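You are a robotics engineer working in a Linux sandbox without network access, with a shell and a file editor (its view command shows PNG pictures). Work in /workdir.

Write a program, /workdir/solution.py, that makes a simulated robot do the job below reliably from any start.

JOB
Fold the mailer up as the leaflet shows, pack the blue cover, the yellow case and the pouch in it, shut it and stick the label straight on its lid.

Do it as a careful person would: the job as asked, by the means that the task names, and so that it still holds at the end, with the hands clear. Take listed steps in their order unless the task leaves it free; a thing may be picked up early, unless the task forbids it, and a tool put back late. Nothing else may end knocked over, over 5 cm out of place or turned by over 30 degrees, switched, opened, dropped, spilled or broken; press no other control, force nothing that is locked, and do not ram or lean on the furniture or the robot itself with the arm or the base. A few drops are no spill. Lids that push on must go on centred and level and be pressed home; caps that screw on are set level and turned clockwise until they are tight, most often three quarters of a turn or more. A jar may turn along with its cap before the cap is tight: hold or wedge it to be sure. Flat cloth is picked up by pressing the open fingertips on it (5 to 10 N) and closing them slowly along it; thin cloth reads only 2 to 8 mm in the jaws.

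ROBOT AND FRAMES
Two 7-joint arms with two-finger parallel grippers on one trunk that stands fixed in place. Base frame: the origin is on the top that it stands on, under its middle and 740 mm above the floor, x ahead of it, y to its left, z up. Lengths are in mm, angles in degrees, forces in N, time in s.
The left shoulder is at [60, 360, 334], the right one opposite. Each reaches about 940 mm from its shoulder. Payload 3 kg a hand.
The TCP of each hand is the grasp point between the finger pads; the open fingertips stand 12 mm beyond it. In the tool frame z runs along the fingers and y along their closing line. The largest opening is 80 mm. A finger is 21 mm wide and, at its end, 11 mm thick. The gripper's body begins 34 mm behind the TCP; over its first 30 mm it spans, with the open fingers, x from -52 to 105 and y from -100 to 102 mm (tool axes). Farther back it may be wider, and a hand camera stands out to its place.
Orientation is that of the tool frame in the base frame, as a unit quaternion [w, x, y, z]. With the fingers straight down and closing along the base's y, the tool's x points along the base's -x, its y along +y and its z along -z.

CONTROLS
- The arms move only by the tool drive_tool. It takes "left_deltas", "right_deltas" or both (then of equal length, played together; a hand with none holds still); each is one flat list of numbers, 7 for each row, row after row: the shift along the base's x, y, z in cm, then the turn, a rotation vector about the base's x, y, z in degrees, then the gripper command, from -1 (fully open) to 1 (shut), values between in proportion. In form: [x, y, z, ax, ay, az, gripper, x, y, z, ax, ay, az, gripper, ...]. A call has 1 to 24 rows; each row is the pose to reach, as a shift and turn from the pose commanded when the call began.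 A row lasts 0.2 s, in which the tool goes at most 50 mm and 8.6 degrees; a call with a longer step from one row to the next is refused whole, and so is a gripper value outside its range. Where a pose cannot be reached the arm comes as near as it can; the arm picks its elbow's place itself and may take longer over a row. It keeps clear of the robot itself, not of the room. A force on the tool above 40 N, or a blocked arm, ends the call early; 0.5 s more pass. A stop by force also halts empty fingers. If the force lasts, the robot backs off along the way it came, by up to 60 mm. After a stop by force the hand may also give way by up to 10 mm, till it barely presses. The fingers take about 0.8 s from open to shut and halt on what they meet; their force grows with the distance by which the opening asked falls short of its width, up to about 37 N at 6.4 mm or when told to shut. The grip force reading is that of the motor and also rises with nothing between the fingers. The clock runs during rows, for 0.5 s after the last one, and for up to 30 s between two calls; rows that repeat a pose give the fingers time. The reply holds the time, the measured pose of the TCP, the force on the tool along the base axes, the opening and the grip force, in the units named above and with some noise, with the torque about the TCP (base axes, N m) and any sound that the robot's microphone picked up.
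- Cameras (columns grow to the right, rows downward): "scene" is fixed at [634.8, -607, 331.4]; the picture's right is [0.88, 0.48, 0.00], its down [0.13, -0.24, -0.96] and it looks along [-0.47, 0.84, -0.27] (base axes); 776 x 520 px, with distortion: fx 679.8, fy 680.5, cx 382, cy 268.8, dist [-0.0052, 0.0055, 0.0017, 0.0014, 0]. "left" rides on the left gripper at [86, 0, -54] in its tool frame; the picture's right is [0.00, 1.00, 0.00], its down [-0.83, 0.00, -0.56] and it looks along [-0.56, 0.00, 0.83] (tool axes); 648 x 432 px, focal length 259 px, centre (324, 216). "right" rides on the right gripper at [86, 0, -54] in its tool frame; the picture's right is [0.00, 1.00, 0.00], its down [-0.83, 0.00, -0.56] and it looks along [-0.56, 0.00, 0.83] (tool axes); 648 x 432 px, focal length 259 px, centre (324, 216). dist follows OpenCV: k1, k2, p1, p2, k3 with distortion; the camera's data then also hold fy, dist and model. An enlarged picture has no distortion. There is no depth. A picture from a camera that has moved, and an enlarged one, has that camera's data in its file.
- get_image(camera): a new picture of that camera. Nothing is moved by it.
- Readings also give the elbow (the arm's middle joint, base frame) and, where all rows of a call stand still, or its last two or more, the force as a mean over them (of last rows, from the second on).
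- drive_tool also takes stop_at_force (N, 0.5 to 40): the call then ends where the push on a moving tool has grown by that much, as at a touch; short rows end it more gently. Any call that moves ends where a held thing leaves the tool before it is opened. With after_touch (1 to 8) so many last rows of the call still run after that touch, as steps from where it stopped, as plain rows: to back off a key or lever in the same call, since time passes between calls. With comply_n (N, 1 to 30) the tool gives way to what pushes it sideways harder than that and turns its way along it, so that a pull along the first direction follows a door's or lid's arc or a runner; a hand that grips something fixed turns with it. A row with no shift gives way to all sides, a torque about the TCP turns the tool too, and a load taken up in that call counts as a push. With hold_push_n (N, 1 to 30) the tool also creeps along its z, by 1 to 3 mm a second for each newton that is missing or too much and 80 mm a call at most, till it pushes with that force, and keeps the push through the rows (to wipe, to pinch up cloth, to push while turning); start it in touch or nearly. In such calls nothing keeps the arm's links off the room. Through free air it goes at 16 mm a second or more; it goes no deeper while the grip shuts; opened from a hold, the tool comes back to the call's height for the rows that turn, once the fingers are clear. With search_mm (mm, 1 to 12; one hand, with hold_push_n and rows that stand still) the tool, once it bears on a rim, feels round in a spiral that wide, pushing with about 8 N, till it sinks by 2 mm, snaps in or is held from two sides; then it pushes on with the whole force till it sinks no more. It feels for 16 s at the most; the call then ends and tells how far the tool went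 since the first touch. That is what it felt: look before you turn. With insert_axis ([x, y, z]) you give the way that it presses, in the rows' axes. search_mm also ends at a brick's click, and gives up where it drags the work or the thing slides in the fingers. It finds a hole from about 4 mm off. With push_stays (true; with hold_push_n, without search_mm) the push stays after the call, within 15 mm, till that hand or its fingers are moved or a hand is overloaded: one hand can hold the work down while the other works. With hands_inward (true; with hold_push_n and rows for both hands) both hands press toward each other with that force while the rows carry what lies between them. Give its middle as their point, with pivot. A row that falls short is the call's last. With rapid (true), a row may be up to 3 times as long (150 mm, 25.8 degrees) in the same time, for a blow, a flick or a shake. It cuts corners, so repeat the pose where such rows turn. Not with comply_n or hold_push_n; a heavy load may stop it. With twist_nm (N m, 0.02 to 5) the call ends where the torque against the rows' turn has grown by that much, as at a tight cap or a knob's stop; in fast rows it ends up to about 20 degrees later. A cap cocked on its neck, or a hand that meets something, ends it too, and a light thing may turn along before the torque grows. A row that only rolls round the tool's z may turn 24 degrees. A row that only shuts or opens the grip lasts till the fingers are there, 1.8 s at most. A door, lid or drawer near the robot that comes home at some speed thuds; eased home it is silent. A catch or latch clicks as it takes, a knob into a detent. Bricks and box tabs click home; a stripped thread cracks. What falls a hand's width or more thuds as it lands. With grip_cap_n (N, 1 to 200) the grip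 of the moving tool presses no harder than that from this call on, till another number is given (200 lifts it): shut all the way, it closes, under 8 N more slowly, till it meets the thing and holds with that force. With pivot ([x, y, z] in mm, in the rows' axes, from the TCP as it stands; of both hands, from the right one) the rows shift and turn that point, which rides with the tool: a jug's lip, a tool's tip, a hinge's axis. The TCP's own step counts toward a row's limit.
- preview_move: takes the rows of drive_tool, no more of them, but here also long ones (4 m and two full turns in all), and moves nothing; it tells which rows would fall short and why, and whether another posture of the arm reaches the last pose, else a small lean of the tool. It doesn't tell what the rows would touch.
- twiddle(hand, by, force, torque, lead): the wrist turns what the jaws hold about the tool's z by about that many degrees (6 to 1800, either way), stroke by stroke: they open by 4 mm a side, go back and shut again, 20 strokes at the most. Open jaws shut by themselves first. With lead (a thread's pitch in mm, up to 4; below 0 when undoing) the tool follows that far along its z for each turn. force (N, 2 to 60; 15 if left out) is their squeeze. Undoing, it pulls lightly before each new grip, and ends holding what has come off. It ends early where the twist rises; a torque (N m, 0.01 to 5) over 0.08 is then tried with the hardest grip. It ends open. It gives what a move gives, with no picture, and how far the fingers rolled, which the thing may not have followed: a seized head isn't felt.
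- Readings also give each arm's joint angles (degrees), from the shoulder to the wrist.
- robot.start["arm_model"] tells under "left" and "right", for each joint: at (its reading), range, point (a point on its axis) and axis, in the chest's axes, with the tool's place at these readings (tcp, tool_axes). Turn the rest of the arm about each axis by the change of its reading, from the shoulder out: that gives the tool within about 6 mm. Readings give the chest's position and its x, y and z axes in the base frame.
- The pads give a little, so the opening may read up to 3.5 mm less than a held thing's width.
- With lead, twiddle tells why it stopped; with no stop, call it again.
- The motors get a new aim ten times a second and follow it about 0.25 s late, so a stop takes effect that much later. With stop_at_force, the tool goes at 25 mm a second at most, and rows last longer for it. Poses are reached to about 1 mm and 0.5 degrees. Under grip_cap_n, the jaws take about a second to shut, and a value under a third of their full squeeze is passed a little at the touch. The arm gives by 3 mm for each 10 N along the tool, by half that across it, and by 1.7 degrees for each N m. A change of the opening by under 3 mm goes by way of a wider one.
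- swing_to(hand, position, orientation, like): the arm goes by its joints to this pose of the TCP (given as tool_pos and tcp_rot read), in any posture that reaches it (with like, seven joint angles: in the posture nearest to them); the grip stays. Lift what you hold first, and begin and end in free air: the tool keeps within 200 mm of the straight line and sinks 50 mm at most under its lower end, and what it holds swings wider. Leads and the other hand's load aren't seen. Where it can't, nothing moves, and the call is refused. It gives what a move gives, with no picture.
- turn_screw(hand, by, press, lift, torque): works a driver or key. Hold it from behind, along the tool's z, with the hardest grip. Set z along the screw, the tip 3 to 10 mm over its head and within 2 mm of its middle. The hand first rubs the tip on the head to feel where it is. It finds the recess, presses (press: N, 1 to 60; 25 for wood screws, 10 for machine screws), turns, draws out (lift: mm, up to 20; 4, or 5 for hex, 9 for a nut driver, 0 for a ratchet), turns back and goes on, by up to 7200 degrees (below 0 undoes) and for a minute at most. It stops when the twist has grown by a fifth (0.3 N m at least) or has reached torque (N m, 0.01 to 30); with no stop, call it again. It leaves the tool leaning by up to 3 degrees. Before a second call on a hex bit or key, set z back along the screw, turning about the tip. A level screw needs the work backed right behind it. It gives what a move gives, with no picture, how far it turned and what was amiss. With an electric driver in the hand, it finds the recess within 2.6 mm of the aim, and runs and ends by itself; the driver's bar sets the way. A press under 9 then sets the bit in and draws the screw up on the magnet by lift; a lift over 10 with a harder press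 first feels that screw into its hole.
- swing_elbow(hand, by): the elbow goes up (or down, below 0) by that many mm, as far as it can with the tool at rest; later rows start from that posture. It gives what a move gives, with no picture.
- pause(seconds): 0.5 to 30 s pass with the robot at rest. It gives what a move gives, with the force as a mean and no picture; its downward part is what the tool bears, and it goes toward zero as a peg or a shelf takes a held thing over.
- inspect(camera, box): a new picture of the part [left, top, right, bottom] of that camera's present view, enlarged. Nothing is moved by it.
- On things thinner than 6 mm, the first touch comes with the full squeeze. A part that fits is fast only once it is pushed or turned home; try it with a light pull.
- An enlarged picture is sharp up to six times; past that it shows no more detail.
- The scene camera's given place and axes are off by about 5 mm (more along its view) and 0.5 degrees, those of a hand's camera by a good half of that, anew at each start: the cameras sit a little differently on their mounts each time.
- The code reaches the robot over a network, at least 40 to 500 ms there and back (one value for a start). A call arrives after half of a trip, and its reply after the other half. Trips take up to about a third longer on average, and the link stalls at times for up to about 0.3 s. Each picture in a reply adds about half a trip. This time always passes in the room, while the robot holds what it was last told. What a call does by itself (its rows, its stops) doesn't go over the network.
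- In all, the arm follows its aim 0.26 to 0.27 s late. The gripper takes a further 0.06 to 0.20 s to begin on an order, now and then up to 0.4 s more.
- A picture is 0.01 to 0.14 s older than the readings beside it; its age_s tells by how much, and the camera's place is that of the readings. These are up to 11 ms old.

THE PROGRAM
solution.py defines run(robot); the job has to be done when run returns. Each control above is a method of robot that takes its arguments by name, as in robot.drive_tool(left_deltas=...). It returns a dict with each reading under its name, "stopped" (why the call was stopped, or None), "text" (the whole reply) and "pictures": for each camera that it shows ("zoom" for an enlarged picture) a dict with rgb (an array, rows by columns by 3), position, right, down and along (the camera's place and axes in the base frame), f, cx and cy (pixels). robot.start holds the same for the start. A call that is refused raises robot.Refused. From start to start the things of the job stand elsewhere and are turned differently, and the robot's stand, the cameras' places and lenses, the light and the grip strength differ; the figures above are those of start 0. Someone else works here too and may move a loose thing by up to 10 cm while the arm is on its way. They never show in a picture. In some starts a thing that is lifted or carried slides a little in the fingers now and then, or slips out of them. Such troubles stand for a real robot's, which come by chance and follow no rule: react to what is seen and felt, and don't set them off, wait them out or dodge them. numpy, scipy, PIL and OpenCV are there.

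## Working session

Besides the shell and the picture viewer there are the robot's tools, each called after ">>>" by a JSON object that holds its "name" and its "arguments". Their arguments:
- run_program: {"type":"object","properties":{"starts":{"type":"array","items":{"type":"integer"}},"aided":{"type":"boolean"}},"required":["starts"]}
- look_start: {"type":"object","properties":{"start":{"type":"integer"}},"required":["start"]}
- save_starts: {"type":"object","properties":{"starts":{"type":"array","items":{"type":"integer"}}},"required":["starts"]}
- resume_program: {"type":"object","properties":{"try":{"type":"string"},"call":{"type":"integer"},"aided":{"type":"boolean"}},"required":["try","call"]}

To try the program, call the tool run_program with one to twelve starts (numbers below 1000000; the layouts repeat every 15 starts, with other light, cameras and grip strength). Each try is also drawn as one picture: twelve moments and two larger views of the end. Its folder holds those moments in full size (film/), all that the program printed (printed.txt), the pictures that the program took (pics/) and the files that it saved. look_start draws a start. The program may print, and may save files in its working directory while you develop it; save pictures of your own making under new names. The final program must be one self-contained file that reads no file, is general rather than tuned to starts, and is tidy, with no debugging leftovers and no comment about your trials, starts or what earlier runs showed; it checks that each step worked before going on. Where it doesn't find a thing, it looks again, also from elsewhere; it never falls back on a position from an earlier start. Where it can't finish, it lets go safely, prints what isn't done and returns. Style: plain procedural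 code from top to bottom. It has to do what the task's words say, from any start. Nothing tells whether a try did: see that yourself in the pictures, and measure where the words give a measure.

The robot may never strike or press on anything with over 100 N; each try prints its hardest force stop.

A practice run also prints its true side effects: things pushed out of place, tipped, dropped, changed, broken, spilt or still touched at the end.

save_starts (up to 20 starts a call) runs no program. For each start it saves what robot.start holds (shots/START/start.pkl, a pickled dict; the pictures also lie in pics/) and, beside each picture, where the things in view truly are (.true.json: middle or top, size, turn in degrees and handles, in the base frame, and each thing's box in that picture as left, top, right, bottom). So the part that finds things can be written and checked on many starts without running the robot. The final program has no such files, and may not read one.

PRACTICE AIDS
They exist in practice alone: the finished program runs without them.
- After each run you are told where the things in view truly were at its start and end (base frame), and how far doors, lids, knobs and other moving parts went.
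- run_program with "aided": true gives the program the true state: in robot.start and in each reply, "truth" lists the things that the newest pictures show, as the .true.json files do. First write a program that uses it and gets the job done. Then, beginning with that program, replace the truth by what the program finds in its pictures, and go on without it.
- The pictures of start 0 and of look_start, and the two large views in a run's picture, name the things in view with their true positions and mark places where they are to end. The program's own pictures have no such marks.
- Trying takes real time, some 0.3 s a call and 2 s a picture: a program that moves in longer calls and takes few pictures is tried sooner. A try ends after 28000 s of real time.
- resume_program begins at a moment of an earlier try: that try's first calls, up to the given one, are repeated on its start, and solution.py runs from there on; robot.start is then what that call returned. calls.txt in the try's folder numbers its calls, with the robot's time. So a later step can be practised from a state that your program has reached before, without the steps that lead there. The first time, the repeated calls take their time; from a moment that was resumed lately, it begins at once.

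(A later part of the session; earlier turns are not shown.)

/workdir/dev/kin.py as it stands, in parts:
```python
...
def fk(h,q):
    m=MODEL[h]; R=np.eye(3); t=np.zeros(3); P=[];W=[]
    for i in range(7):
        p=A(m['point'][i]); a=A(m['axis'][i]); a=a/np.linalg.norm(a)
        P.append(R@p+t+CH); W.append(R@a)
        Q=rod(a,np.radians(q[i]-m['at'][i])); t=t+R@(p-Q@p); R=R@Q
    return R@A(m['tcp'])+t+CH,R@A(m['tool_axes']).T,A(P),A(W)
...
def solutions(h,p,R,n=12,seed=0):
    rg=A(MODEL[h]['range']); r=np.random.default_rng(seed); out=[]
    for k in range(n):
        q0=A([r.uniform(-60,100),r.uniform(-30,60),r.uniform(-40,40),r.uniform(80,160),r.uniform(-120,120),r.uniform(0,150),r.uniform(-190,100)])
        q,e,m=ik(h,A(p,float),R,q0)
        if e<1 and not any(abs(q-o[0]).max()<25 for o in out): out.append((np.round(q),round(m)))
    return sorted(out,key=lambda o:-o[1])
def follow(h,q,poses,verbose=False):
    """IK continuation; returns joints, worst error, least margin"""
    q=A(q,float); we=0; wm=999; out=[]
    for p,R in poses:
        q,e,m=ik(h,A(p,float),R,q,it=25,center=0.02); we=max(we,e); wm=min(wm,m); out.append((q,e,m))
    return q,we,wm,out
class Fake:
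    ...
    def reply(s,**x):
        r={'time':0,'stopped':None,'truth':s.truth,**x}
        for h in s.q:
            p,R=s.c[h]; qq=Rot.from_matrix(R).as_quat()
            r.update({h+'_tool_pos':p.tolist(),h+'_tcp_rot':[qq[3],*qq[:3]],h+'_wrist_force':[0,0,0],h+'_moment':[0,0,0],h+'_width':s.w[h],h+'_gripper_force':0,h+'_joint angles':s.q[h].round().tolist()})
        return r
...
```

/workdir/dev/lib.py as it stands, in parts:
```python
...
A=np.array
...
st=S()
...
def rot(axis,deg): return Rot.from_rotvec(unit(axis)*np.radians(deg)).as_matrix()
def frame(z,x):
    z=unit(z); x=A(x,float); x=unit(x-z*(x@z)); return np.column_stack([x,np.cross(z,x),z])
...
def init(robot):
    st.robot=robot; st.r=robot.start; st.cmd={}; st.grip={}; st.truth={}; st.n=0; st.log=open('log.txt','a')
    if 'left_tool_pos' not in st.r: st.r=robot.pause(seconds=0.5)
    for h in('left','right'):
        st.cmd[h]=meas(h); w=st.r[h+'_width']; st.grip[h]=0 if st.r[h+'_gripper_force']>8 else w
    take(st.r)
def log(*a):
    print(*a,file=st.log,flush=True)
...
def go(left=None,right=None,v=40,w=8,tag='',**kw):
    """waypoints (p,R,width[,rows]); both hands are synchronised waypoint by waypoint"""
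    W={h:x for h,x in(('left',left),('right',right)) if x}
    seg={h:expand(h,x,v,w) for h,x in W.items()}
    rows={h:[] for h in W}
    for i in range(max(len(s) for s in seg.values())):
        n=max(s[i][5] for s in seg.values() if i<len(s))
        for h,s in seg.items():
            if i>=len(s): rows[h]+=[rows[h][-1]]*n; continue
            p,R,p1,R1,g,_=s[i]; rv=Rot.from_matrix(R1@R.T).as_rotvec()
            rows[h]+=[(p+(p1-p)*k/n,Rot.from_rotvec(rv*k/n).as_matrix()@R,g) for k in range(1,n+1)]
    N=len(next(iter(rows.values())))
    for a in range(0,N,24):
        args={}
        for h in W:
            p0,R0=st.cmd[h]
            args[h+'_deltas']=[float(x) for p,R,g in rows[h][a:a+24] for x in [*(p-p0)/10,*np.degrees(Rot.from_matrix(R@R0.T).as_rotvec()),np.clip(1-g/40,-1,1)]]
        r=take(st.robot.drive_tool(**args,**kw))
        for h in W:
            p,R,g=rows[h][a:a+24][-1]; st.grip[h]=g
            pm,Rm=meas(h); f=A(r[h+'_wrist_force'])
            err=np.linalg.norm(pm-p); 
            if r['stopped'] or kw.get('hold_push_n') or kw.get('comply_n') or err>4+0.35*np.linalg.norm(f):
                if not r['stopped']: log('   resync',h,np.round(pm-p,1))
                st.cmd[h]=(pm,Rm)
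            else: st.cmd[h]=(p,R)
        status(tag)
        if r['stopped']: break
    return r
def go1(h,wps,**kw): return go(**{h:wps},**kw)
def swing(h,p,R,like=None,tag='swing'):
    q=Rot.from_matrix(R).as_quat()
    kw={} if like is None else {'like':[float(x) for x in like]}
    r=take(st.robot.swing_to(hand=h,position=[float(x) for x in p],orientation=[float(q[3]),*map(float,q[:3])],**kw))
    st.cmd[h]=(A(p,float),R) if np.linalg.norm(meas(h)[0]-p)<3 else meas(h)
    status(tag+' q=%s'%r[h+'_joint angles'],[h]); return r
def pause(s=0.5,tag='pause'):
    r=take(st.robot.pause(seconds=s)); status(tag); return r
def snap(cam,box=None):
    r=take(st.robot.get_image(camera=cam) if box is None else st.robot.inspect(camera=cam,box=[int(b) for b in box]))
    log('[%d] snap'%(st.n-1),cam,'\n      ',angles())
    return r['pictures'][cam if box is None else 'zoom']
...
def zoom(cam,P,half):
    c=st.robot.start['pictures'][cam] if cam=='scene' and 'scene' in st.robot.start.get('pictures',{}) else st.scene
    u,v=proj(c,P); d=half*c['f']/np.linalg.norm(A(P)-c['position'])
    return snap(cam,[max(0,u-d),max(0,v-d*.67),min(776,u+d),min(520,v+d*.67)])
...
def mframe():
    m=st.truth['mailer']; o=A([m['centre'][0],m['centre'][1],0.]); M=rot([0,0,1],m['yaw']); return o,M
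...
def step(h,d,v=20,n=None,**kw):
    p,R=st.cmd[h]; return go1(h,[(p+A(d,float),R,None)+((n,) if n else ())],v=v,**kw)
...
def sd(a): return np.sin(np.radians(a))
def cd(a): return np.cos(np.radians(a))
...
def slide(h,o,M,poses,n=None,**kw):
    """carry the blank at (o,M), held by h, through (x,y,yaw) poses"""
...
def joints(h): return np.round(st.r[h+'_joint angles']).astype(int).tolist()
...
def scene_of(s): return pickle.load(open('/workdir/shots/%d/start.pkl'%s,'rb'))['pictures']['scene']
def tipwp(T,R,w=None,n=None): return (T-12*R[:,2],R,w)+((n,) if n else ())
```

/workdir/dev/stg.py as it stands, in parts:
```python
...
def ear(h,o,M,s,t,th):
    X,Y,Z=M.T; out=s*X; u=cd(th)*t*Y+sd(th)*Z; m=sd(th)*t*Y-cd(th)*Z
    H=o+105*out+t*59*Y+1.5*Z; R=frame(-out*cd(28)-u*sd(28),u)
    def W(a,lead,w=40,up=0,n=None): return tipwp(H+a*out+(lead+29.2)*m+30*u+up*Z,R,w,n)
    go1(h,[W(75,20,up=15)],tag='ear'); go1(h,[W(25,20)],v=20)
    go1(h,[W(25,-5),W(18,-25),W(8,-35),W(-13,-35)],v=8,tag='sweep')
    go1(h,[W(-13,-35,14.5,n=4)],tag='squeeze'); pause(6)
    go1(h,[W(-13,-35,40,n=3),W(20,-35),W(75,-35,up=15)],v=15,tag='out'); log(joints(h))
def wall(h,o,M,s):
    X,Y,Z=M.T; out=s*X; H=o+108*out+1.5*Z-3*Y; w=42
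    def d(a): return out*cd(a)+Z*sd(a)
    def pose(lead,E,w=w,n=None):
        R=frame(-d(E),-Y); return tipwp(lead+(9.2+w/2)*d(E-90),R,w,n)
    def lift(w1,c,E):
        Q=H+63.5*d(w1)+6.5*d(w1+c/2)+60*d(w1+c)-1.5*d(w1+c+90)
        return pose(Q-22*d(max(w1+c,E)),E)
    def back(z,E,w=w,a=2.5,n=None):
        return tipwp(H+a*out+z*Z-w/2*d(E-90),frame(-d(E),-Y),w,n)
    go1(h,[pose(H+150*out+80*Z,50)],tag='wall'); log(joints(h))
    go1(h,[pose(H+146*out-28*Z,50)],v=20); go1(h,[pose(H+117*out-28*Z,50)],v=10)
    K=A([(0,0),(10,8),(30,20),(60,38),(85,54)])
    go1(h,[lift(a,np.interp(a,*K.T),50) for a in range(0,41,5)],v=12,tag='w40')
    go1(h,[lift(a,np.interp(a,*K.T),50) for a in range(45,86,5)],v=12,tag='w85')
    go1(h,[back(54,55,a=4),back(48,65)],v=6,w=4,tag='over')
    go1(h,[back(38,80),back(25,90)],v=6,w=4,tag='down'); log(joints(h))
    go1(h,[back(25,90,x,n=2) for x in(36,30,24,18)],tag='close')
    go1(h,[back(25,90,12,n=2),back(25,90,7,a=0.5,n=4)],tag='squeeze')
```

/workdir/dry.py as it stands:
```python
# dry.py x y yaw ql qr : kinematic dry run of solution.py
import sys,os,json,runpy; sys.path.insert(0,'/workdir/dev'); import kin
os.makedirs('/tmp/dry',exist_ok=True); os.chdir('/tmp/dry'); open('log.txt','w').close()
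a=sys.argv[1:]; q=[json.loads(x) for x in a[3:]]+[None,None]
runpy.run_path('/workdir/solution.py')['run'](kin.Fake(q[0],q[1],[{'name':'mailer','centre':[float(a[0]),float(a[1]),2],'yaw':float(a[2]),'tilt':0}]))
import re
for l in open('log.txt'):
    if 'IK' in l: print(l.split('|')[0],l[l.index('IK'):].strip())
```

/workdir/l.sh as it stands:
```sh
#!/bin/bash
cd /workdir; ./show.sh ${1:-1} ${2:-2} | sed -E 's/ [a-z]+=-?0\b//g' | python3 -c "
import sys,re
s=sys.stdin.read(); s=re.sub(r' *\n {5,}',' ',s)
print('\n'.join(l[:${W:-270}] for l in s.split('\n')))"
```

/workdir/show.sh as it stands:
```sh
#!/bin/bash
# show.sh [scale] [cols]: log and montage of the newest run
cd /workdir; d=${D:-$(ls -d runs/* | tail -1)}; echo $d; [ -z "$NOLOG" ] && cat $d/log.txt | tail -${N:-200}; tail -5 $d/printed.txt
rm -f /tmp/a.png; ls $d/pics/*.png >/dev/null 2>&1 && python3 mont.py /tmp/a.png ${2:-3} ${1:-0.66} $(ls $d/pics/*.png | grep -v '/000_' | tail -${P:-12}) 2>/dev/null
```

```bash
cd /workdir; ./l.sh 2>&1
```

```text
runs/030_start11
[1 t79] slide | L [446.2, 173.5, 1.1] F[2.1, 0.3, 0.6] w2.6 | R [399.2, -147.4, 328.7] F[-0.5, -0.5, 0.3] w0.0 M[317, 249, 2] y100 t0 bw=74 lbe=-1 lfe=1 l=-14
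[38, 76, -12, 66, 0, 128, -102]
   resync left [-8.2  2.2 -3. ]
[2 t82]  | L [484.0, 153.4, -0.7] F[-0.1, -0.5, -0.6] w29.6 | R [399.2, -147.2, 328.8] F[-0.5, -0.1, 1.0] w0.0 left hand out of reach, approached as far as the arm can:row 5 (row 5: the arm is stretched; short by 8.0 mm and 0.0 degrees) M[317, 249, 2] y99 t0 bw=74 lbe=-
[3 t84]  | L [454.2, 332.6, 3.8] F[-0.9, -0.2, -0.8] w29.6 | R [399.2, -147.1, 328.7] F[0.6, -0.5, 0.8] w0.0 M[317, 249, 2] y99 t0 bw=74 lfe=1 l=-14 rbe=-1
[4 t86]  | L [410.8, 324.8, 2.9] F[0.7, 0.6, -0.3] w29.6 | R [399.2, -147.3, 328.7] F[0.4, 0.5, 0.4] w0.0 M[317, 249, 2] y99 t0 bw=74 lfe=1 l=-14 rbe=-1
[5 t87]  | L [410.9, 324.8, 2.9] F[-0.0, 0.0, 0.2] w2.3 | R [399.2, -147.3, 328.7] F[0.0, 0.0, -0.2] w0.0 M[317, 249, 2] y99 t0 bw=74 lfe=1 l=-14 rbe=-1
[6 t91] F90 | L [364.7, 316.5, 48.0] F[1.1, -0.8, 2.0] w2.3 | R [399.2, -147.2, 328.7] F[-0.1, -0.3, 0.0] w0.0 M[315, 248, 2] y99 t0 bw=72 fw=89 lbe=-1 lfe=1 l=-14 rbe=-1 row=1
[40, 10, -20, 168, 43, 5, -103]
   resync right [ 1.6 -6.   5.4]
[7 t95] ear | L [364.9, 316.3, 47.5] F[1.2, -1.1, 1.5] w2.7 | R [455.3, 71.7, 57.5] F[-0.3, 0.2, 0.5] w40.0 M[315, 248, 2] y99 t0 bw=70 fw=89 lfe=1 l=-14 rbe=-1 row=1
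[8 t96]  | L [365.1, 316.3, 47.5] F[-1.6, -1.1, 10.0] w2.5 | R [444.6, 127.8, 36.9] F[-0.4, -0.8, -0.4] w40.0 M[316, 248, 2] y99 t0 bw=70 fw=89 lbe=-1 lfe=1 rbe=-1 row=1
   resync right [-1.7  3.3 -4. ]
[9 t99] sweep | L [365.2, 316.9, 47.5] F[-0.1, 2.8, 5.4] w2.5 | R [383.9, 159.3, 33.1] F[-0.5, 0.2, -0.6] w39.9 M[316, 249, 2] y99 t0 bw=70 fw=89 lbe=-1 lfe=131 rbe=-1
[10 t100] squeeze | L [365.2, 316.4, 48.3] F[0.9, -0.2, 2.2] w2.5 | R [385.3, 155.3, 36.3] F[-0.6, 0.0, -0.9] w14.1 M[316, 248, 3] y99 t1 bw=70 fw=89 lbe=-1 lfe=148 rbe=-1
[11 t107] pause | L [365.1, 316.5, 48.4] F[0.6, 0.2, 2.4] w2.5 | R [385.3, 155.4, 36.4] F[-0.2, -0.5, -1.1] w14.1 M[316, 248, 3] y99 t1 bw=70 fw=89 lbe=-1 lfe=148 rbe=-1
[12 t110] out | L [364.9, 316.5, 47.5] F[-1.0, 0.1, 3.7] w2.5 | R [399.6, 68.7, 53.1] F[0.5, -1.1, -0.8] w40.1 M[316, 248, 2] y99 t0 bw=70 fw=89 lbe=-1 lfe=87 rbe=-1
[31, 32, 9, 130, 109, 49, 18]
[13 t112] ear | L [364.9, 316.5, 47.6] F[0.6, -0.2, 1.5] w2.5 | R [235.3, 44.3, 48.0] F[-0.2, -0.1, 0.6] w40.1 M[316, 248, 2] y99 t0 bw=70 fw=89 lbe=-1 lfe=87 rbe=-1
[14 t113]  | L [366.5, 320.2, 48.1] F[5.7, 13.3, 2.9] w2.4 | R [231.9, 86.4, 35.7] F[-1.5, -21.6, 17.7] w39.8 M[316, 254, 2] y98 t0 bw=70 fw=90 lbe=2 lfe=87 rbe=-1
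[15 t115] sweep | L [367.2, 324.8, 49.8] F[-0.2, 0.8, -0.1] w2.4 | R [279.7, 105.7, 39.2] F[-0.4, -2.8, -1.0] w42.6 STOP:stopped in row 11 (right hand): the force on the tool passed its limit at 43 N (the readings are from after the stop); the commanded pose is now the 
[16 t117] squeeze | L [366.9, 326.0, 50.6] F[-1.0, 6.8, 1.1] w2.4 | R [278.6, 137.2, 39.4] F[1.9, -6.0, 0.6] w14.6 M[314, 263, 3] y96 t1 bw=81 fw=88 lbe=93 lfe=87 liw=1 llw=67 lwt=1 rbe=-1 row=1
[17 t123] pause | L [367.1, 326.0, 51.1] F[-0.9, 5.8, 0.9] w2.4 | R [278.4, 137.2, 39.4] F[0.8, -5.6, 1.7] w14.6 M[315, 263, 3] y96 t2 bw=80 fw=88 lbe=94 lfe=87 liw=1 llw=69 lwt=1 rbe=-1 row=1
[18 t126] out | L [367.3, 324.3, 50.9] F[-0.1, 0.7, 0.5] w2.1 | R [290.0, 54.0, 52.8] F[0.3, 0.4, 0.3] w40.4 M[318, 260, 3] y99 t2 bw=69 fw=88 lbe=54 lfe=87 liw=1 llw=38 lwt=1 rbe=-1 row=1
[35, 25, 14, 144, 127, 49, 1]
[19] snap right M[318, 260, 3] y99 t2 bw=69 fw=88 lbe=54 lfe=87 liw=1 llw=38 lwt=1 row=1
```

```bash
cd /workdir; python3 - <<'EOF'
s=open('dev/lib.py').read()
s=s.replace("""or err>4+0.35*np.linalg.norm(f):
                if not r['stopped']: log('   resync',h,np.round(pm-p,1))""","""or 'out of reach' in r['text']:
                if 'out of reach' in r['text']: log('   REACH',h,np.round(pm-p,1),[l for l in r['text'].split('\\n') if 'reach' in l])""")
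open('dev/lib.py','w').write(s)
s=open('dev/stg.py').read()
a=s.index("    H=o+105*out"); b=s.index("def wall")
s=s[:a]+"""    H=o+105*out+t*59*Y+1.5*Z; R=frame(-out*cd(22)-u*sd(22),u)
    def W(a,lead,w=40,up=0,n=None): return tipwp(H+a*out+(lead+29.2)*m+35*u+up*Z,R,w,n)
    go1(h,[W(85,25,up=15)],tag='ear'); go1(h,[W(44,25),W(44,25,n=2)],v=20)
    go1(h,[W(44,-5),W(38,-22),W(28,-35),W(-14,-35)],v=8,tag='sweep')
    go1(h,[W(-14,-35,14,n=4)],tag='squeeze'); pause(6)
    go1(h,[W(-14,-35,40,n=3),W(20,-35),W(85,-35,up=15)],v=15,tag='out'); log(joints(h))
"""+s[b:]
open('dev/stg.py','w').write(s)
EOF
cat > solution.py <<'EOF'
import sys; sys.path.insert(0,'/workdir/dev')
from stg import *
def run(robot):
    init(robot); st.scene=scene_of(11); st.grip['left']=0
    o,M=mframe(); o=A([316,248.3,0])
    ear('right',o,M,-1,-1,90); ear('right',o,M,-1,1,87); snap('right')
    wall('right',o,M,-1); zoom('scene',A([320,180,50]),200); snap('right')
EOF
python3 dry.py 316 248 99 "[40,10,-20,168,43,5,-103]" "[25,10,10,130,0,60,40]" 2>&1 | tail -22
```

```text
Traceback (most recent call last):
  File "/workdir/dry.py", line 5, in <module>
    runpy.run_path('/workdir/solution.py')['run'](kin.Fake(q[0],q[1],[{'name':'mailer','centre':[float(a[0]),float(a[1]),2],'yaw':float(a[2]),'tilt':0}]))
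    ~~~~~~~~~~~~~~~~~~~~~~~~~~~~~~~~~~~~~~~~~~~~~^^^^^^^^^^^^^^^^^^^^^^^^^^^^^^^^^^^^^^^^^^^^^^^^^^^^^^^^^^^^^^^^^^^^^^^^^^^^^^^^^^^^^^^^^^^^^^^^^^^^^^^^^
  File "/workdir/solution.py", line 6, in run
    ear('right',o,M,-1,-1,90); ear('right',o,M,-1,1,87); snap('right')
    ~~~^^^^^^^^^^^^^^^^^^^^^^
  File "/workdir/dev/stg.py", line 52, in ear
    go1(h,[W(85,25,up=15)],tag='ear'); go1(h,[W(44,25),W(44,25,n=2)],v=20)
    ~~~^^^^^^^^^^^^^^^^^^^^^^^^^^^^^^
  File "/workdir/dev/lib.py", line 84, in go1
    def go1(h,wps,**kw): return go(**{h:wps},**kw)
                                ~~^^^^^^^^^^^^^^^^
  File "/workdir/dev/lib.py", line 77, in go
    if r['stopped'] or kw.get('hold_push_n') or kw.get('comply_n') or 'out of reach' in r['text']:
                                                                                        ~^^^^^^^^
KeyError: 'text'
```

```bash
cd /workdir; sed -i "s/r={'time':0,'stopped':None,/r={'time':0,'text':'','stopped':None,/" dev/kin.py; python3 dry.py 316 248 99 "[40,10,-20,168,43,5,-103]" "[25,10,10,130,0,60,40]" 2>&1 | tail -22
```

```text
[1 t0] ear  IKr: err0 margin45 q[10, 40, 25, 121, 97, 48, 20]
[2 t0]   IKr: err0 margin52 q[10, 47, 30, 116, 97, 42, 18]
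[3 t0] sweep  IKr: err0 margin50 q[10, 49, 39, 117, 108, 34, 9]
[4 t0] squeeze  IKr: err0 margin50 q[11, 49, 39, 117, 108, 34, 9]
[6 t0] out  IKr: err0 margin44 q[-2, 41, 39, 130, 100, 40, 11]
[7 t0] ear  IKr: err0 margin23 q[-3, 37, 46, 151, 126, 45, -18]
[8 t0]   IKr: err0 margin26 q[4, 42, 44, 144, 131, 44, -20]
[9 t0] sweep  IKr: err0 margin30 q[13, 44, 40, 131, 129, 39, -11]
[10 t0] squeeze  IKr: err0 margin35 q[14, 43, 39, 131, 129, 40, -10]
[12 t0] out  IKr: err0 margin30 q[0, 35, 41, 144, 118, 45, -7]
[14 t0] wall  IKr:BAD err0 margin2 q[-21, 34, 63, 145, 87, 7, 117]
[15 t0]   IKr: err0 margin9 q[-8, 52, 45, 130, 111, 5, 81]
[16 t0]   IKr: err0 margin37 q[-4, 53, 45, 127, 116, 4, 79]
[17 t0] w40  IKr: err0 margin22 q[-12, 52, 65, 126, 125, -11, 77]
[18 t0] w85  IKr: err0 margin20 q[5, 52, 60, 113, 129, -13, 81]
[19 t0] over  IKr: err0 margin4 q[21, 54, 51, 98, 134, -29, 80]
[20 t0] down  IKr:BAD err158 margin0 q[54, 62, 17, 65, 162, -33, 63]
[21 t0] close  IKr:BAD err155 margin0 q[53, 60, 16, 69, 163, -33, 63]
[22 t0] squeeze  IKr:BAD err140 margin0 q[53, 59, 16, 70, 163, -33, 63]
```

```bash
cd /workdir; cat >> dev/kin.py <<'EOF'
def families(h,poses,n=14):
    """start postures that can follow the whole list of poses"""
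    dense=[]
    for (p,R),(p1,R1) in zip(poses,poses[1:]):
        rv=Rot.from_matrix(R1@R.T).as_rotvec(); k=int(max(np.linalg.norm(p1-p)/40,np.degrees(np.linalg.norm(rv))/10))+1
        dense+=[(p+(p1-p)*i/k,Rot.from_rotvec(rv*i/k).as_matrix()@R) for i in range(1,k+1)]
    for q,m in solutions(h,poses[0][0],poses[0][1],n):
        q1,e,m1,_=follow(h,q,dense)
        if e<2: print('   ',q.astype(int).tolist(),'->',q1.round().astype(int).tolist(),'margin %.0f'%min(m,m1))
EOF
cat > /tmp/t.py <<'EOF'
import sys; sys.path.insert(0,'/workdir/dev')
from lib import *; import kin
for h,s,o,yaw in(('right',-1,(320,250,0),100),('right',-1,(368,250,0),100),('left',1,(320,150,0),78),('left',1,(368,150,0),78)):
  o=A(o,float); X,Y,_=rot(Z,yaw).T; out=s*X; H=o+108*out
  d=lambda a:out*cd(a)+Z*sd(a)
  for cam in(-1,1):
    print(h,o,'wall cam',cam)
    kin.families(h,[(H+170*out+60*Z,frame(-d(50),cam*Y)),(H+150*out-35*Z,frame(-d(50),cam*Y)),(H-10*out+80*Z,frame(-d(50),cam*Y)),(H+37*Z,frame(-Z,cam*Y))],8)
  print(h,'ears'); R=frame(-d(22),Z)
  kin.families(h,[(H+90*out-110*Y+50*Z,R),(H-55*Y+40*Z,R),(H+90*out+110*Y+50*Z,R),(H+55*Y+40*Z,R)],8)
EOF
python3 /tmp/t.py
```

```text
right [320. 250.   0.] wall cam -1
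    [-29, 50, 48, 148, -56, -7, -127] -> [22, 43, 38, 117, -45, 36, -99] margin 13
    [-12, 44, 31, 134, -105, -19, -72] -> [13, 49, 48, 116, -57, 42, -93] margin 14
right [320. 250.   0.] wall cam 1
    [-1, 26, 44, 142, 93, 18, -64] -> [80, 35, -18, 119, 22, 28, 36] margin 32
    [39, 19, 3, 143, 99, 32, -61] -> [83, 36, -20, 119, 25, 29, 34] margin 31
    [-30, 49, 66, 151, 35, -8, -23] -> [77, 35, -14, 120, 18, 28, 39] margin 16
right ears
    [22, 39, 12, 119, 100, 55, 21] -> [17, 41, 35, 131, 124, 42, -2] margin 25
    [-3, 49, 40, 119, 88, 37, 20] -> [9, 47, 44, 130, 123, 36, -7] margin 26
right [368. 250.   0.] wall cam -1
    [-37, 59, 54, 141, -59, 5, -130] -> [15, 49, 43, 111, -51, 41, -101] margin 28
right [368. 250.   0.] wall cam 1
    [37, 22, 1, 137, 91, 34, -57] -> [78, 39, -20, 114, 24, 32, 31] margin 37
    [-6, 31, 45, 138, 78, 16, -54] -> [74, 38, -17, 114, 20, 31, 34] margin 36
    [-29, 48, 60, 146, 15, -1, -8] -> [68, 37, -11, 114, 13, 30, 38] margin 24
right ears
    [21, 43, 11, 112, 95, 55, 27] -> [15, 43, 35, 126, 116, 40, 4] margin 30
    [-1, 51, 36, 112, 81, 40, 27] -> [6, 48, 43, 125, 114, 34, 0] margin 31
left [320. 150.   0.] wall cam -1
    [62, -73, -111, 150, -54, 59, -184] -> [105, -48, -111, 162, -93, 44, -112] margin 10
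    [-113, 62, 68, 151, -44, 51, -190] -> [-63, 31, 61, 162, -86, 27, -112] margin 9
left [320. 150.   0.] wall cam 1
    [19, 19, -40, 150, 54, 59, -81] -> [51, 13, -15, 165, 59, 4, -35] margin 9
    [-51, 15, 26, 152, 35, 46, -68] -> [28, 11, 1, 169, 31, 0, -14] margin 5
left ears
    [9, 38, -25, 128, 67, 88, 10] -> [11, 27, -21, 157, 72, 76, -6] margin 17
    [-38, 36, 21, 130, 48, 68, 21] -> [-32, 26, 16, 158, 61, 60, 1] margin 15
left [368. 150.   0.] wall cam -1
    [71, -74, -111, 142, -51, 58, -182] -> [109, -51, -112, 155, -89, 46, -117] margin 17
    [-106, 67, 68, 143, -45, 53, -187] -> [-59, 34, 59, 155, -80, 29, -119] margin 16
left [368. 150.   0.] wall cam 1
    [16, 23, -36, 142, 55, 61, -78] -> [50, 16, -21, 160, 47, 8, -29] margin 14
    [-32, 18, 10, 144, 40, 50, -68] -> [28, 14, -5, 163, 19, 4, -8] margin 11
    [-58, 22, 35, 145, 29, 45, -60] -> [23, 13, -3, 163, 11, 4, -2] margin 11
left ears
    [7, 41, -23, 119, 67, 90, 15] -> [9, 28, -18, 150, 71, 77, -1] margin 23
    [-35, 40, 20, 122, 47, 70, 25] -> [-30, 28, 17, 152, 60, 62, 5] margin 22
```

```bash
cd /workdir; python3 - <<'EOF'
s=open('dev/stg.py').read()
s=s.replace("go1(h,[pose(H+150*out+80*Z,50)],tag='wall'); log(joints(h))","swing(h,*pose(H+150*out+110*Z,E)[:2],like=like)")
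s=s.replace("def wall(h,o,M,s):","def wall(h,o,M,s,like,E=58):").replace("-28*Z,50)","-28*Z,E)").replace("*K.T),50)","*K.T),E)")
s=s.replace("back(54,55,a=4),back(48,65)","back(57,60,a=4),back(48,68)").replace("H+117*out-28*Z","H+119*out-28*Z")
open('dev/stg.py','w').write(s)
EOF
cat > solution.py <<'EOF'
import sys; sys.path.insert(0,'/workdir/dev')
from stg import *
def run(robot):
    init(robot); st.scene=scene_of(11); st.grip['left']=0
    o,M=mframe(); o=A([316,248.3,0])
    ear('right',o,M,-1,-1,90); ear('right',o,M,-1,1,87); snap('right')
    step('right',A([80,-40,100]))
    wall('right',o,M,-1,[-29,45,48,150,-50,0,-127]); zoom('scene',A([320,180,50]),200); snap('right')
EOF
python3 dry.py 316 248 99 "[40,10,-20,168,43,5,-103]" "[25,10,10,130,0,60,40]" 2>&1 | tail -9
```

```text
[15 t0] swing q=[-45.0, 50.0, 64.0, 150.0, -72.0, 12.0, -108.0]  IK: err0 margin24
[16 t0]   IKr: err0 margin26 q[-28, 67, 43, 132, -109, 8, -84]
[17 t0]   IKr: err0 margin31 q[-24, 68, 44, 130, -110, 10, -80]
[18 t0] w40  IKr: err0 margin32 q[-22, 51, 54, 138, -84, 8, -89]
[19 t0] w85  IKr: err0 margin37 q[-6, 51, 53, 128, -75, 9, -86]
[20 t0] over  IKr: err0 margin42 q[2, 50, 50, 124, -66, 18, -89]
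[21 t0] down  IKr: err0 margin50 q[19, 47, 43, 114, -51, 40, -94]
[22 t0] close  IKr: err0 margin53 q[22, 43, 38, 117, -45, 36, -98]
[23 t0] squeeze  IKr: err0 margin56 q[23, 42, 37, 117, -44, 35, -99]
```

>>> {"name": "resume_program", "arguments": {"try": "030_start11", "call": 32, "aided": true}}

```text
start 11: the program crashed; ended at 151 s after 22 calls; force stops 3, the hardest at 64 N; side effects: order box front is still touched; picture: runs/031_start11/film.png
truly, at the start (base frame, mm): mailer middle [254.0, 264.0, 2.0], turned 91.0 degrees; blue cover middle [135.0, -120.0, 14.0], turned 88.0 degrees; mailer inside top [250.0, 263.0, 3.0], turned 91.0 degrees; yellow case middle [212.0, -122.0, 14.0], turned 88.0 degrees; pouch middle [285.0, -124.0, 14.0], turned 88.0 degrees; label middle [233.0, 601.0, 75.0], turned 101.0 degrees; mailer right front ear middle [341.0, 397.0, 2.0], turned to -0.0 degrees (shut 90.0, open 0.0); mailer right inner wall middle [250.0, 473.0, 2.0], turned to 0.0 degrees (shut 90.0, open 0.0); mailer right wall top middle [251.0, 438.0, 2.0], turned to 0.0 degrees (shut 90.0, open 0.0); mailer right outer wall middle [251.0, 403.0, 2.0], turned to -0.0 degrees (shut 90.0, open 0.0); mailer front wall middle [345.0, 265.0, 2.0], turned to -0.0 degrees (shut 90.0, open 0.0); label feeder middle [196.0, 594.0, 38.0], turned 101.0 degrees; mailer left front ear middle [346.0, 134.0, 2.0], turned to -0.0 degrees (shut 90.0, open 0.0); mailer right back ear middle [162.0, 393.0, 2.0], turned to 0.0 degrees (shut 90.0, open 0.0)
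truly, at the end (base frame, mm): mailer middle [315.0, 248.0, 2.0], turned 99.0 degrees; blue cover middle [135.0, -120.0, 14.0], turned 89.0 degrees; mailer inside top [311.0, 247.0, 3.0], turned 99.0 degrees; yellow case middle [211.0, -122.0, 14.0], turned 89.0 degrees; pouch middle [284.0, -124.0, 14.0], turned 89.0 degrees; mailer front wall middle [374.0, 258.0, 33.0], turned to 88.3 degrees (shut 90.0, open 0.0); mailer right front ear middle [353.0, 387.0, 32.0], turned to 0.1 degrees (shut 90.0, open 0.0); mailer left front ear middle [366.0, 147.0, 33.0], turned to 83.2 degrees (shut 90.0, open 0.0); mailer left back ear middle [288.0, 135.0, 39.0], turned to 84.5 degrees (shut 90.0, open 0.0); mailer left outer wall middle [338.0, 110.0, 2.0], turned to 0.0 degrees (shut 90.0, open 0.0); mailer left wall top middle [344.0, 76.0, 2.0], turned to -0.0 degrees (shut 90.0, open 0.0); mailer right outer wall middle [292.0, 386.0, 2.0], turned to 0.2 degrees (shut 90.0, open 0.0); mailer left inner wall middle [349.0, 42.0, 2.0], turned to -0.0 degrees (shut 90.0, open 0.0); mailer left lid wing middle [222.0, 111.0, 108.0], turned to 1.3 degrees (shut 90.0, open 0.0); mailer right wall top middle [286.0, 421.0, 2.0], turned to 0.0 degrees (shut 90.0, open 0.0); mailer back wall middle [246.0, 237.0, 31.0], turned to 69.1 degrees (shut 90.0, open 0.0)
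truly, parts that move: mailer right front ear turns from 90 (shut) to 0 (open) degrees: -0 at the start, -0 to 0.1 on the way, 0.1 at the end; mailer right inner wall turns from 90 (shut) to 0 (open) degrees: 0 at the start, 0 to 0 on the way, -0 at the end; mailer right wall top turns from 90 (shut) to 0 (open) degrees: 0 at the start, 0 to 0 on the way, 0 at the end; mailer right outer wall turns from 90 (shut) to 0 (open) degrees: -0 at the start, -0 to 0.6 on the way, 0.2 at the end; mailer front wall turns from 90 (shut) to 0 (open) degrees: -0 at the start, -0.4 to 89.3 on the way, 88.3 at the end; mailer left front ear turns from 90 (shut) to 0 (open) degrees: -0 at the start, -0.5 to 140.3 on the way, 83.2 at the end; mailer right back ear turns from 90 (shut) to 0 (open) degrees: 0 at the start, -1 to 0 on the way, -0.9 at the end; mailer left outer wall turns from 90 (shut) to 0 (open) degrees: -0.2 at the start, -0.2 to 0.1 on the way, 0 at the end
Traceback (most recent call last):
  File "solution.py", line 8, in run
    wall('right',o,M,-1,[-29,45,48,150,-50,0,-127]); zoom('scene',A([320,180,50]),200); snap('right')
    ~~~~^^^^^^^^^^^^^^^^^^^^^^^^^^^^^^^^^^^^^^^^^^^
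  File "/workdir/dev/stg.py", line 73, in wall
    go1(h,[back(25,90,x,n=2) for x in(36,30,24,18)],tag='close')
    ~~~^^^^^^^^^^^^^^^^^^^^^^^^^^^^^^^^^^^^^^^^^^^^^^^^^^^^^^^^^
  File "/workdir/dev/lib.py", line 84, in go1
    def go1(h,wps,**kw): return go(**{h:wps},**kw)
                                ~~^^^^^^^^^^^^^^^^
  File "/workdir/dev/lib.py", line 72, in go
    r=take(st.robot.drive_tool(**args,**kw))
           ~~~~~~~~~~~~~~~~~~~^^^^^^^^^^^^^
Refused: row 1 steps farther than a row can; nothing moved
```

```bash
cd /workdir; ./l.sh 2>&1 | sed -E 's/\| L \[[^F]*F/LF/'
```

```text
runs/031_start11
[1 t94] ear LF[0.9, -0.7, 7.7] w2.3 | R [460.8, 63.3, 59.6] F[-0.1, -0.3, 0.2] w39.8 M[316, 248, 2] y99 t0 bw=69 fw=89 lfe=1 l=-14 rbe=-1
[2 t96]  LF[-0.5, 0.1, 4.7] w2.3 | R [452.7, 103.9, 45.2] F[0.3, 0.1, 0.1] w39.8 M[316, 248, 2] y99 t0 bw=69 fw=89 lbe=-1 lfe=1 rbe=-1
[3 t100] sweep LF[0.2, 1.2, 3.3] w2.5 | R [385.5, 152.5, 42.7] F[-0.7, -0.4, 0.2] w39.8 M[316, 249, 2] y99 t0 bw=69 fw=89 lbe=-1 lfe=120 rbe=-1
[4 t106] squeeze LF[-1.0, 0.3, 4.2] w2.5 | R [385.7, 152.0, 42.7] F[0.8, -1.1, -0.0] w14.6 M[316, 249, 2] y99 t0 bw=69 fw=89 lbe=-1 lfe=140 rbe=-1
[5 t112] pause LF[-1.0, 0.4, 4.0] w2.5 | R [385.7, 152.1, 42.7] F[0.7, -1.1, 0.0] w14.6 M[316, 249, 2] y99 t0 bw=69 fw=89 lbe=-1 lfe=140 rbe=-1
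[6 t116] out LF[-1.7, 0.6, 5.8] w2.5 | R [400.9, 54.7, 57.1] F[-0.7, 0.6, -0.2] w40.6 M[316, 248, 2] y99 t0 bw=69 fw=89 lbe=-1 lfe=83 rbe=-1
[30, 32, 7, 132, 109, 58, 15]
[7 t117] ear LF[0.8, -1.4, 1.2] w2.5 | R [231.8, 30.5, 54.2] F[-0.3, 0.0, 0.3] w40.6 M[316, 248, 2] y99 t0 bw=69 fw=89 lbe=-1 rbe=-1
[8 t119]  LF[-0.6, -0.3, 4.8] w2.5 | R [227.6, 70.8, 38.4] F[0.9, -0.0, 2.0] w40.6 M[316, 248, 2] y99 t0 bw=69 fw=89 lbe=-1 lfe=83 rbe=-1
[9 t122] sweep LF[-2.5, 1.0, 4.8] w2.5 | R [277.0, 137.1, 41.3] F[0.4, -3.6, -0.1] w40.6 M[315, 250, 2] y98 t0 bw=83 fw=89 lbe=118 lfe=83 l=-14
[10 t125] squeeze LF[0.4, 3.0, 1.3] w2.5 | R [276.4, 137.2, 41.1] F[-0.7, -2.8, -0.3] w12.3 M[316, 249, 3] y99 t0 bw=87 fw=89 lbe=148 lfe=83 llw=-4 l=-14
[11 t131] pause LF[0.7, 2.7, 0.8] w2.5 | R [277.1, 137.4, 41.4] F[-0.6, -2.6, -0.5] w13.9 M[316, 249, 3] y99 t1 bw=87 fw=89 lbe=145 lfe=83 llw=1 l=-14 row=1
[12 t135] out LF[-0.8, 0.7, 1.8] w2.5 | R [291.3, 37.9, 56.3] F[-0.2, -1.1, -0.4] w39.7 M[316, 248, 2] y99 t0 bw=73 fw=89 lbe=85 lfe=83 llw=1 rbe=-1
[31, 26, 12, 147, 122, 60, 0]
[13] snap right M[316, 248, 2] y99 t0 fw=89 lbe=85 lfe=83 llw=1
[14 t137]  LF[-1.0, 1.0, 2.5] w2.5 | R [373.7, -2.5, 157.0] F[-0.5, 0.9, 0.1] w39.7 M[316, 248, 2] y99 t0 bw=71 fw=89 lfe=83 rbe=-1
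[15 t141] swing q=[-38.5, 39.4, 61.2, 153.0, -49.9, 2.4, -124.1] | R [364.4, -37.6, 105.0] F[-0.2, 0.9, -0.4] w39.7 M[316, 248, 2] y99 t0 bw=70 fw=89 lfe=83 rbe=-1
[16 t143]  LF[-0.6, -0.5, 0.5] w2.5 | R [362.0, -33.6, 24.1] F[0.1, -0.1, -0.2] w41.8 STOP:stopped in row 6 (right hand): the force on the tool passed its limit at 40 N (the readings are from after the stop); the commanded pose is now the me M[31
[17 t144]  LF[0.1, -0.1, 2.0] w2.5 | R [362.8, -31.6, 13.4] F[0.6, -0.6, 0.2] w41.8 STOP:stopped in row 4 (right hand): the force on the tool passed its limit at 56 N (the readings are from after the stop); the commanded pose is now the me M[316,
[18 t145] w40 LF[-2.3, 0.1, 6.4] w2.5 | R [361.3, -25.5, 4.9] F[-0.3, -7.8, 20.7] w41.8 STOP:stopped in row 3 (right hand): the force on the tool passed its limit at 64 N (the readings are from after the stop); the commanded pose is now the me M[
   REACH right [  6.9 -37.1  10.1] ['right hand out of reach, approached as far as the arm can: row 16 (row 16: the arm would meet the other arm; short by 11.0 mm and 0.0 degrees)']
[19 t149] w85 LF[1.3, 0.8, 0.8] w2.5 | R [343.9, 97.7, 101.1] F[-0.6, 0.0, 0.0] w41.8 right hand out of reach, approached as far as the arm can:row 16 (row 16: the arm would meet the other arm; short by 11.0 mm and 0.0 degrees) M[315, 248, 2] y10
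   REACH right [ 10.2 -55.4  32.5] ['right hand out of reach, approached as far as the arm can: row 1 (row 1: the arm would meet the other arm; short by 5.0 mm and 0.0 degrees)']
[20 t150] over LF[1.5, -0.7, 1.4] w2.5 | R [344.1, 99.0, 101.0] F[0.7, -0.2, 1.4] w41.8 right hand out of reach, approached as far as the arm can:row 1 (row 1: the arm would meet the other arm; short by 5.0 mm and 0.0 degrees) M[315, 248, 2] y99 
   REACH right [ 11.1 -61.5  62.6] ['right hand out of reach, approached as far as the arm can: row 1 (row 1: the arm would meet the other arm; short by 6.0 mm and 2.0 degrees)']
[21 t151] down LF[0.8, -0.3, 2.0] w2.5 | R [344.1, 98.9, 101.1] F[-0.3, -1.0, 0.4] w41.8 right hand out of reach, approached as far as the arm can:row 1 (row 1: the arm would meet the other arm; short by 6.0 mm and 2.0 degrees) M[315, 248, 2] y99
[-4, 39, 47, 139, -44, -5, -112]
    return self._answer() ~~~~~~~~~~~~^^
Refused: row 1 steps farther than a row can; nothing moved
```

```bash
cd /workdir; cat >> dev/kin.py <<'EOF'
def wrist(h,q):
    t,R,P,W=fk(h,q)
    a=np.linalg.lstsq(np.c_[W[4],-W[5]],P[5]-P[4],rcond=None)[0]; return P[4]+a[0]*W[4],W[5],P[3],t,R
EOF
python3 - <<'EOF'
import sys; sys.path.insert(0,'/workdir/dev')
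import kin,numpy as np
np.set_printoptions(precision=1,suppress=True)
for h,q in(('left',[40,10,-20,168,43,5,-103]),('right',[-4,39,47,139,-44,-5,-112])):
    w,a,e,t,R=kin.wrist(h,q); print(h,'W',w,'ax',a,'E',e,'tcp',t,'top',t-210*R[:,2],'x',R[:,0],'y',R[:,1])
EOF
```

```text
left W [280.1 283.9 252.6] ax [-0.4  0.9  0. ] E [178.7 297.3 631.7] tcp [357.7 319.2  44.4] top [361.4 317.8 254.4] x [-0.2  1.   0. ] y [ 1.   0.2 -0. ]
right W [340.4 -88.7 226.2] ax [-1.   0.2  0.2] E [ 306.2 -316.7  544.2] tcp [348.3  98.5 101.7] top [363.3 -19.2 275. ] x [1.  0.1 0. ] y [ 0.1 -0.8 -0.6]
```

View /workdir/runs/031_start11/film.png

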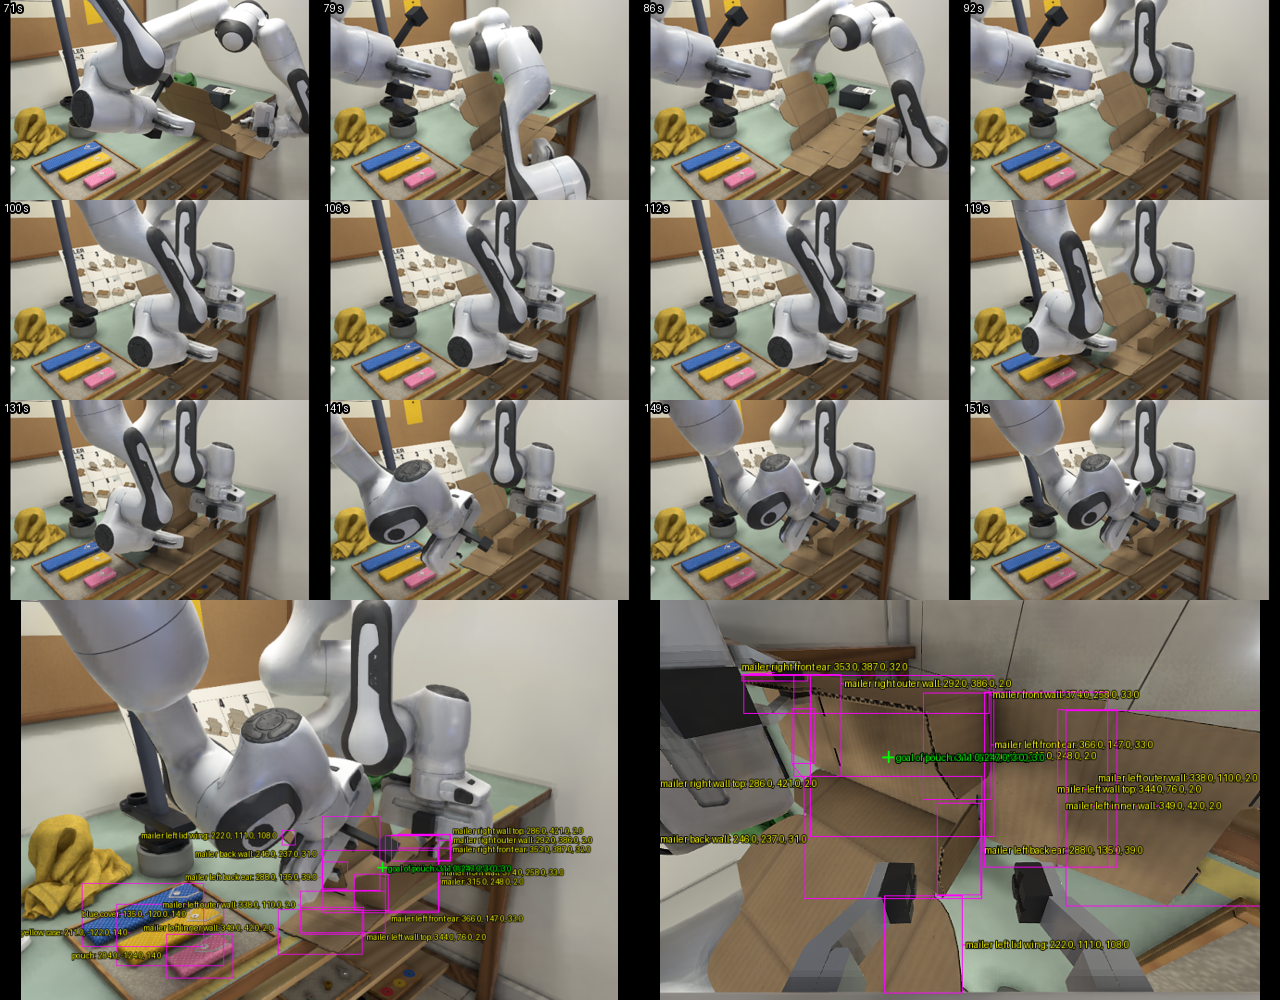

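```bash
cd /workdir; cat >> dev/stg.py <<'EOF'
def fpose(o,M,x,r,th,skew):
    """pinch on the front wall standing at th degrees"""
    X,Y,Z=M.T; u=-Y*cd(th)+Z*sd(th); z=-u*cd(skew)-X*sd(skew)
    return o+x*X-59*Y+1.5*Z+r*u, frame(z,X*cd(skew)-u*sd(skew))
def E_back():
    o,M=mframe(); X,Y,Z=M.T
    p,R=st.cmd['left']
    go(left=[(p-30*R[:,2],R),(p-60*Y+100*Z+A([30,0,0]),R)],right=[(None,None),(A([420,-200,300]),None)])
    p,R=fpose(o,M,-95,55,0,-45); z=R[:,2]
    swing('left',p-60*z+120*Z+A([40,0,0]),R,like=[60,50,-20,110,-30,130,-96])
    go(left=[(p-50*z+A([20,0,0]),R,30),(p-30*z,R,30)]); go(left=[(p,R,30),(p,R,30,2)],v=10); go(left=[(p,R,0,3)])
    go(left=[fpose(o,M,-95,55,t,-45) for t in range(5,91,5)],tag='F90'); log(joints('left'))
    o,M=slide('left',o,M,[(345,320,170),(358,270,135),(355,252,120),(335,250,110)]); X,Y,Z=M.T; log(joints('left'))
    go(left=[fpose(o,M,-95,55,t,-45) for t in range(85,49,-5)],tag='F50')
    p,R=st.cmd['left']
    go(left=[(p,R,40,3),(p-50*R[:,2],R)]); log(joints('left'))
def E_front(th=50):
    o,M=mframe(); X,Y,Z=M.T
    go(left=[(*fpose(o,M,0,120,th,0),40),(*fpose(o,M,92,90,th,18),40),(None,None,None,2)]); go(left=[fpose(o,M,80,48,th,18),(None,None,None,2)],v=10); go(left=[(None,None,0,3)])
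    go(left=[fpose(o,M,80,48,t,18) for t in range(th,91,5)]+[(None,None,None,2)],tag='F90'); log(joints('left'))
EOF
cat > solution.py <<'EOF'
import sys; sys.path.insert(0,'/workdir/dev')
from stg import *
def run(robot):
    init(robot); st.scene=scene_of(11)
    E_back(); E_front(); zoom('scene',A([320,220,80]),260)
EOF
python3 dry.py 316 334 181 "[-49,32,15,150,-140,-15,14]" "[35,35,14,120,127,40,20]" 2>&1 | head -12
```

```text
[1 t0]   IKl:BAD err36 margin0 q[-25, 17, -11, 144, -146, -33, 23] IKr: err0 margin16 q[1, -22, 0, 157, 73, 69, 52]
[2 t0] swing q=[-25.0, 58.0, -5.0, 79.0, 26.0, 131.0, -77.0]  IK: err0 margin41
[3 t0]   IKl: err0 margin28 q[-28, 65, -1, 87, 20, 116, -81]
[4 t0]   IKl: err0 margin35 q[-28, 62, 1, 95, 20, 111, -81]
[5 t0]   IKl: err0 margin37 q[-29, 62, 2, 95, 19, 111, -81]
[6 t0] F90  IKl: err0 margin40 q[7, 26, -11, 132, 2, 68, -6]
[7 t0] slide  IKl: err0 margin45 q[32, 28, 4, 127, -27, 68, -14]
[8 t0] F50  IKl: err0 margin49 q[20, 43, 8, 104, -13, 90, -52]
[9 t0]   IKl: err0 margin53 q[21, 46, 7, 94, -12, 98, -53]
[10 t0]   IKl:BAD err37 margin0 q[-29, -3, -24, 174, 58, 45, -101]
[11 t0]   IKl:BAD err31 margin0 q[-23, 8, -19, 174, 78, 45, -114]
[12 t0]   IKl:BAD err0 margin0 q[-23, 8, -19, 174, 78, 45, -114]
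```

>>> {"name": "resume_program", "arguments": {"try": "028_start11", "call": 20, "aided": true}}

```text
start 11: the program ran to its end; ended at 96 s after 14 calls; force stops 0; side effects: order box front is still touched; picture: runs/032_start11/film.png
truly, at the start (base frame, mm): mailer middle [254.0, 264.0, 2.0], turned 91.0 degrees; blue cover middle [135.0, -120.0, 14.0], turned 88.0 degrees; mailer inside top [250.0, 263.0, 3.0], turned 91.0 degrees; yellow case middle [212.0, -122.0, 14.0], turned 88.0 degrees; pouch middle [285.0, -124.0, 14.0], turned 88.0 degrees; label middle [233.0, 601.0, 75.0], turned 101.0 degrees; mailer right front ear middle [341.0, 397.0, 2.0], turned to -0.0 degrees (shut 90.0, open 0.0); mailer right inner wall middle [250.0, 473.0, 2.0], turned to 0.0 degrees (shut 90.0, open 0.0); mailer right wall top middle [251.0, 438.0, 2.0], turned to 0.0 degrees (shut 90.0, open 0.0); mailer right outer wall middle [251.0, 403.0, 2.0], turned to -0.0 degrees (shut 90.0, open 0.0); mailer front wall middle [345.0, 265.0, 2.0], turned to -0.0 degrees (shut 90.0, open 0.0); label feeder middle [196.0, 594.0, 38.0], turned 101.0 degrees; mailer left front ear middle [346.0, 134.0, 2.0], turned to -0.0 degrees (shut 90.0, open 0.0); mailer right back ear middle [162.0, 393.0, 2.0], turned to 0.0 degrees (shut 90.0, open 0.0)
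truly, at the end (base frame, mm): mailer middle [334.0, 250.0, 3.0], turned 110.0 degrees; blue cover middle [135.0, -120.0, 14.0], turned 88.0 degrees; mailer inside top [330.0, 248.0, 4.0], turned 110.0 degrees; yellow case middle [212.0, -122.0, 14.0], turned 88.0 degrees; pouch middle [285.0, -124.0, 14.0], turned 88.0 degrees; label middle [233.0, 601.0, 75.0], turned 101.0 degrees; mailer right front ear middle [345.0, 393.0, 34.0], turned to 0.1 degrees (shut 90.0, open 0.0); mailer front wall middle [390.0, 270.0, 35.0], turned to 88.3 degrees (shut 90.0, open 0.0); mailer right outer wall middle [286.0, 381.0, 3.0], turned to 0.3 degrees (shut 90.0, open 0.0); mailer right wall top middle [274.0, 414.0, 3.0], turned to 0.0 degrees (shut 90.0, open 0.0); mailer right back ear middle [224.0, 349.0, 30.0], turned to -1.0 degrees (shut 90.0, open 0.0); mailer right inner wall middle [262.0, 446.0, 3.0], turned to -0.0 degrees (shut 90.0, open 0.0); mailer back wall middle [269.0, 226.0, 32.0], turned to 71.8 degrees (shut 90.0, open 0.0); mailer right lid wing middle [188.0, 325.0, 110.0], turned to 0.1 degrees (shut 90.0, open 0.0); mailer lid middle [230.0, 212.0, 109.0], turned to -13.7 degrees (shut 90.0, open 0.0); mailer left front ear middle [434.0, 147.0, 34.0], turned to 0.6 degrees (shut 90.0, open 0.0)
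truly, parts that move: mailer right front ear turns from 90 (shut) to 0 (open) degrees: -0 at the start, -0 to 0.1 on the way, 0.1 at the end; mailer right inner wall turns from 90 (shut) to 0 (open) degrees: 0 at the start, 0 to 0 on the way, -0 at the end; mailer right wall top turns from 90 (shut) to 0 (open) degrees: 0 at the start, 0 to 0 on the way, 0 at the end; mailer right outer wall turns from 90 (shut) to 0 (open) degrees: -0 at the start, -0.1 to 0.3 on the way, 0.3 at the end; mailer front wall turns from 90 (shut) to 0 (open) degrees: -0 at the start, -0 to 90.4 on the way, 88.3 at the end; mailer left front ear turns from 90 (shut) to 0 (open) degrees: -0 at the start, -0 to 1.8 on the way, 0.6 at the end; mailer right back ear turns from 90 (shut) to 0 (open) degrees: 0 at the start, -9.8 to 0.1 on the way, -1 at the end; mailer left wall top turns from 90 (shut) to 0 (open) degrees: 0 at the start, 0 to 0 on the way, -0 at the end
```

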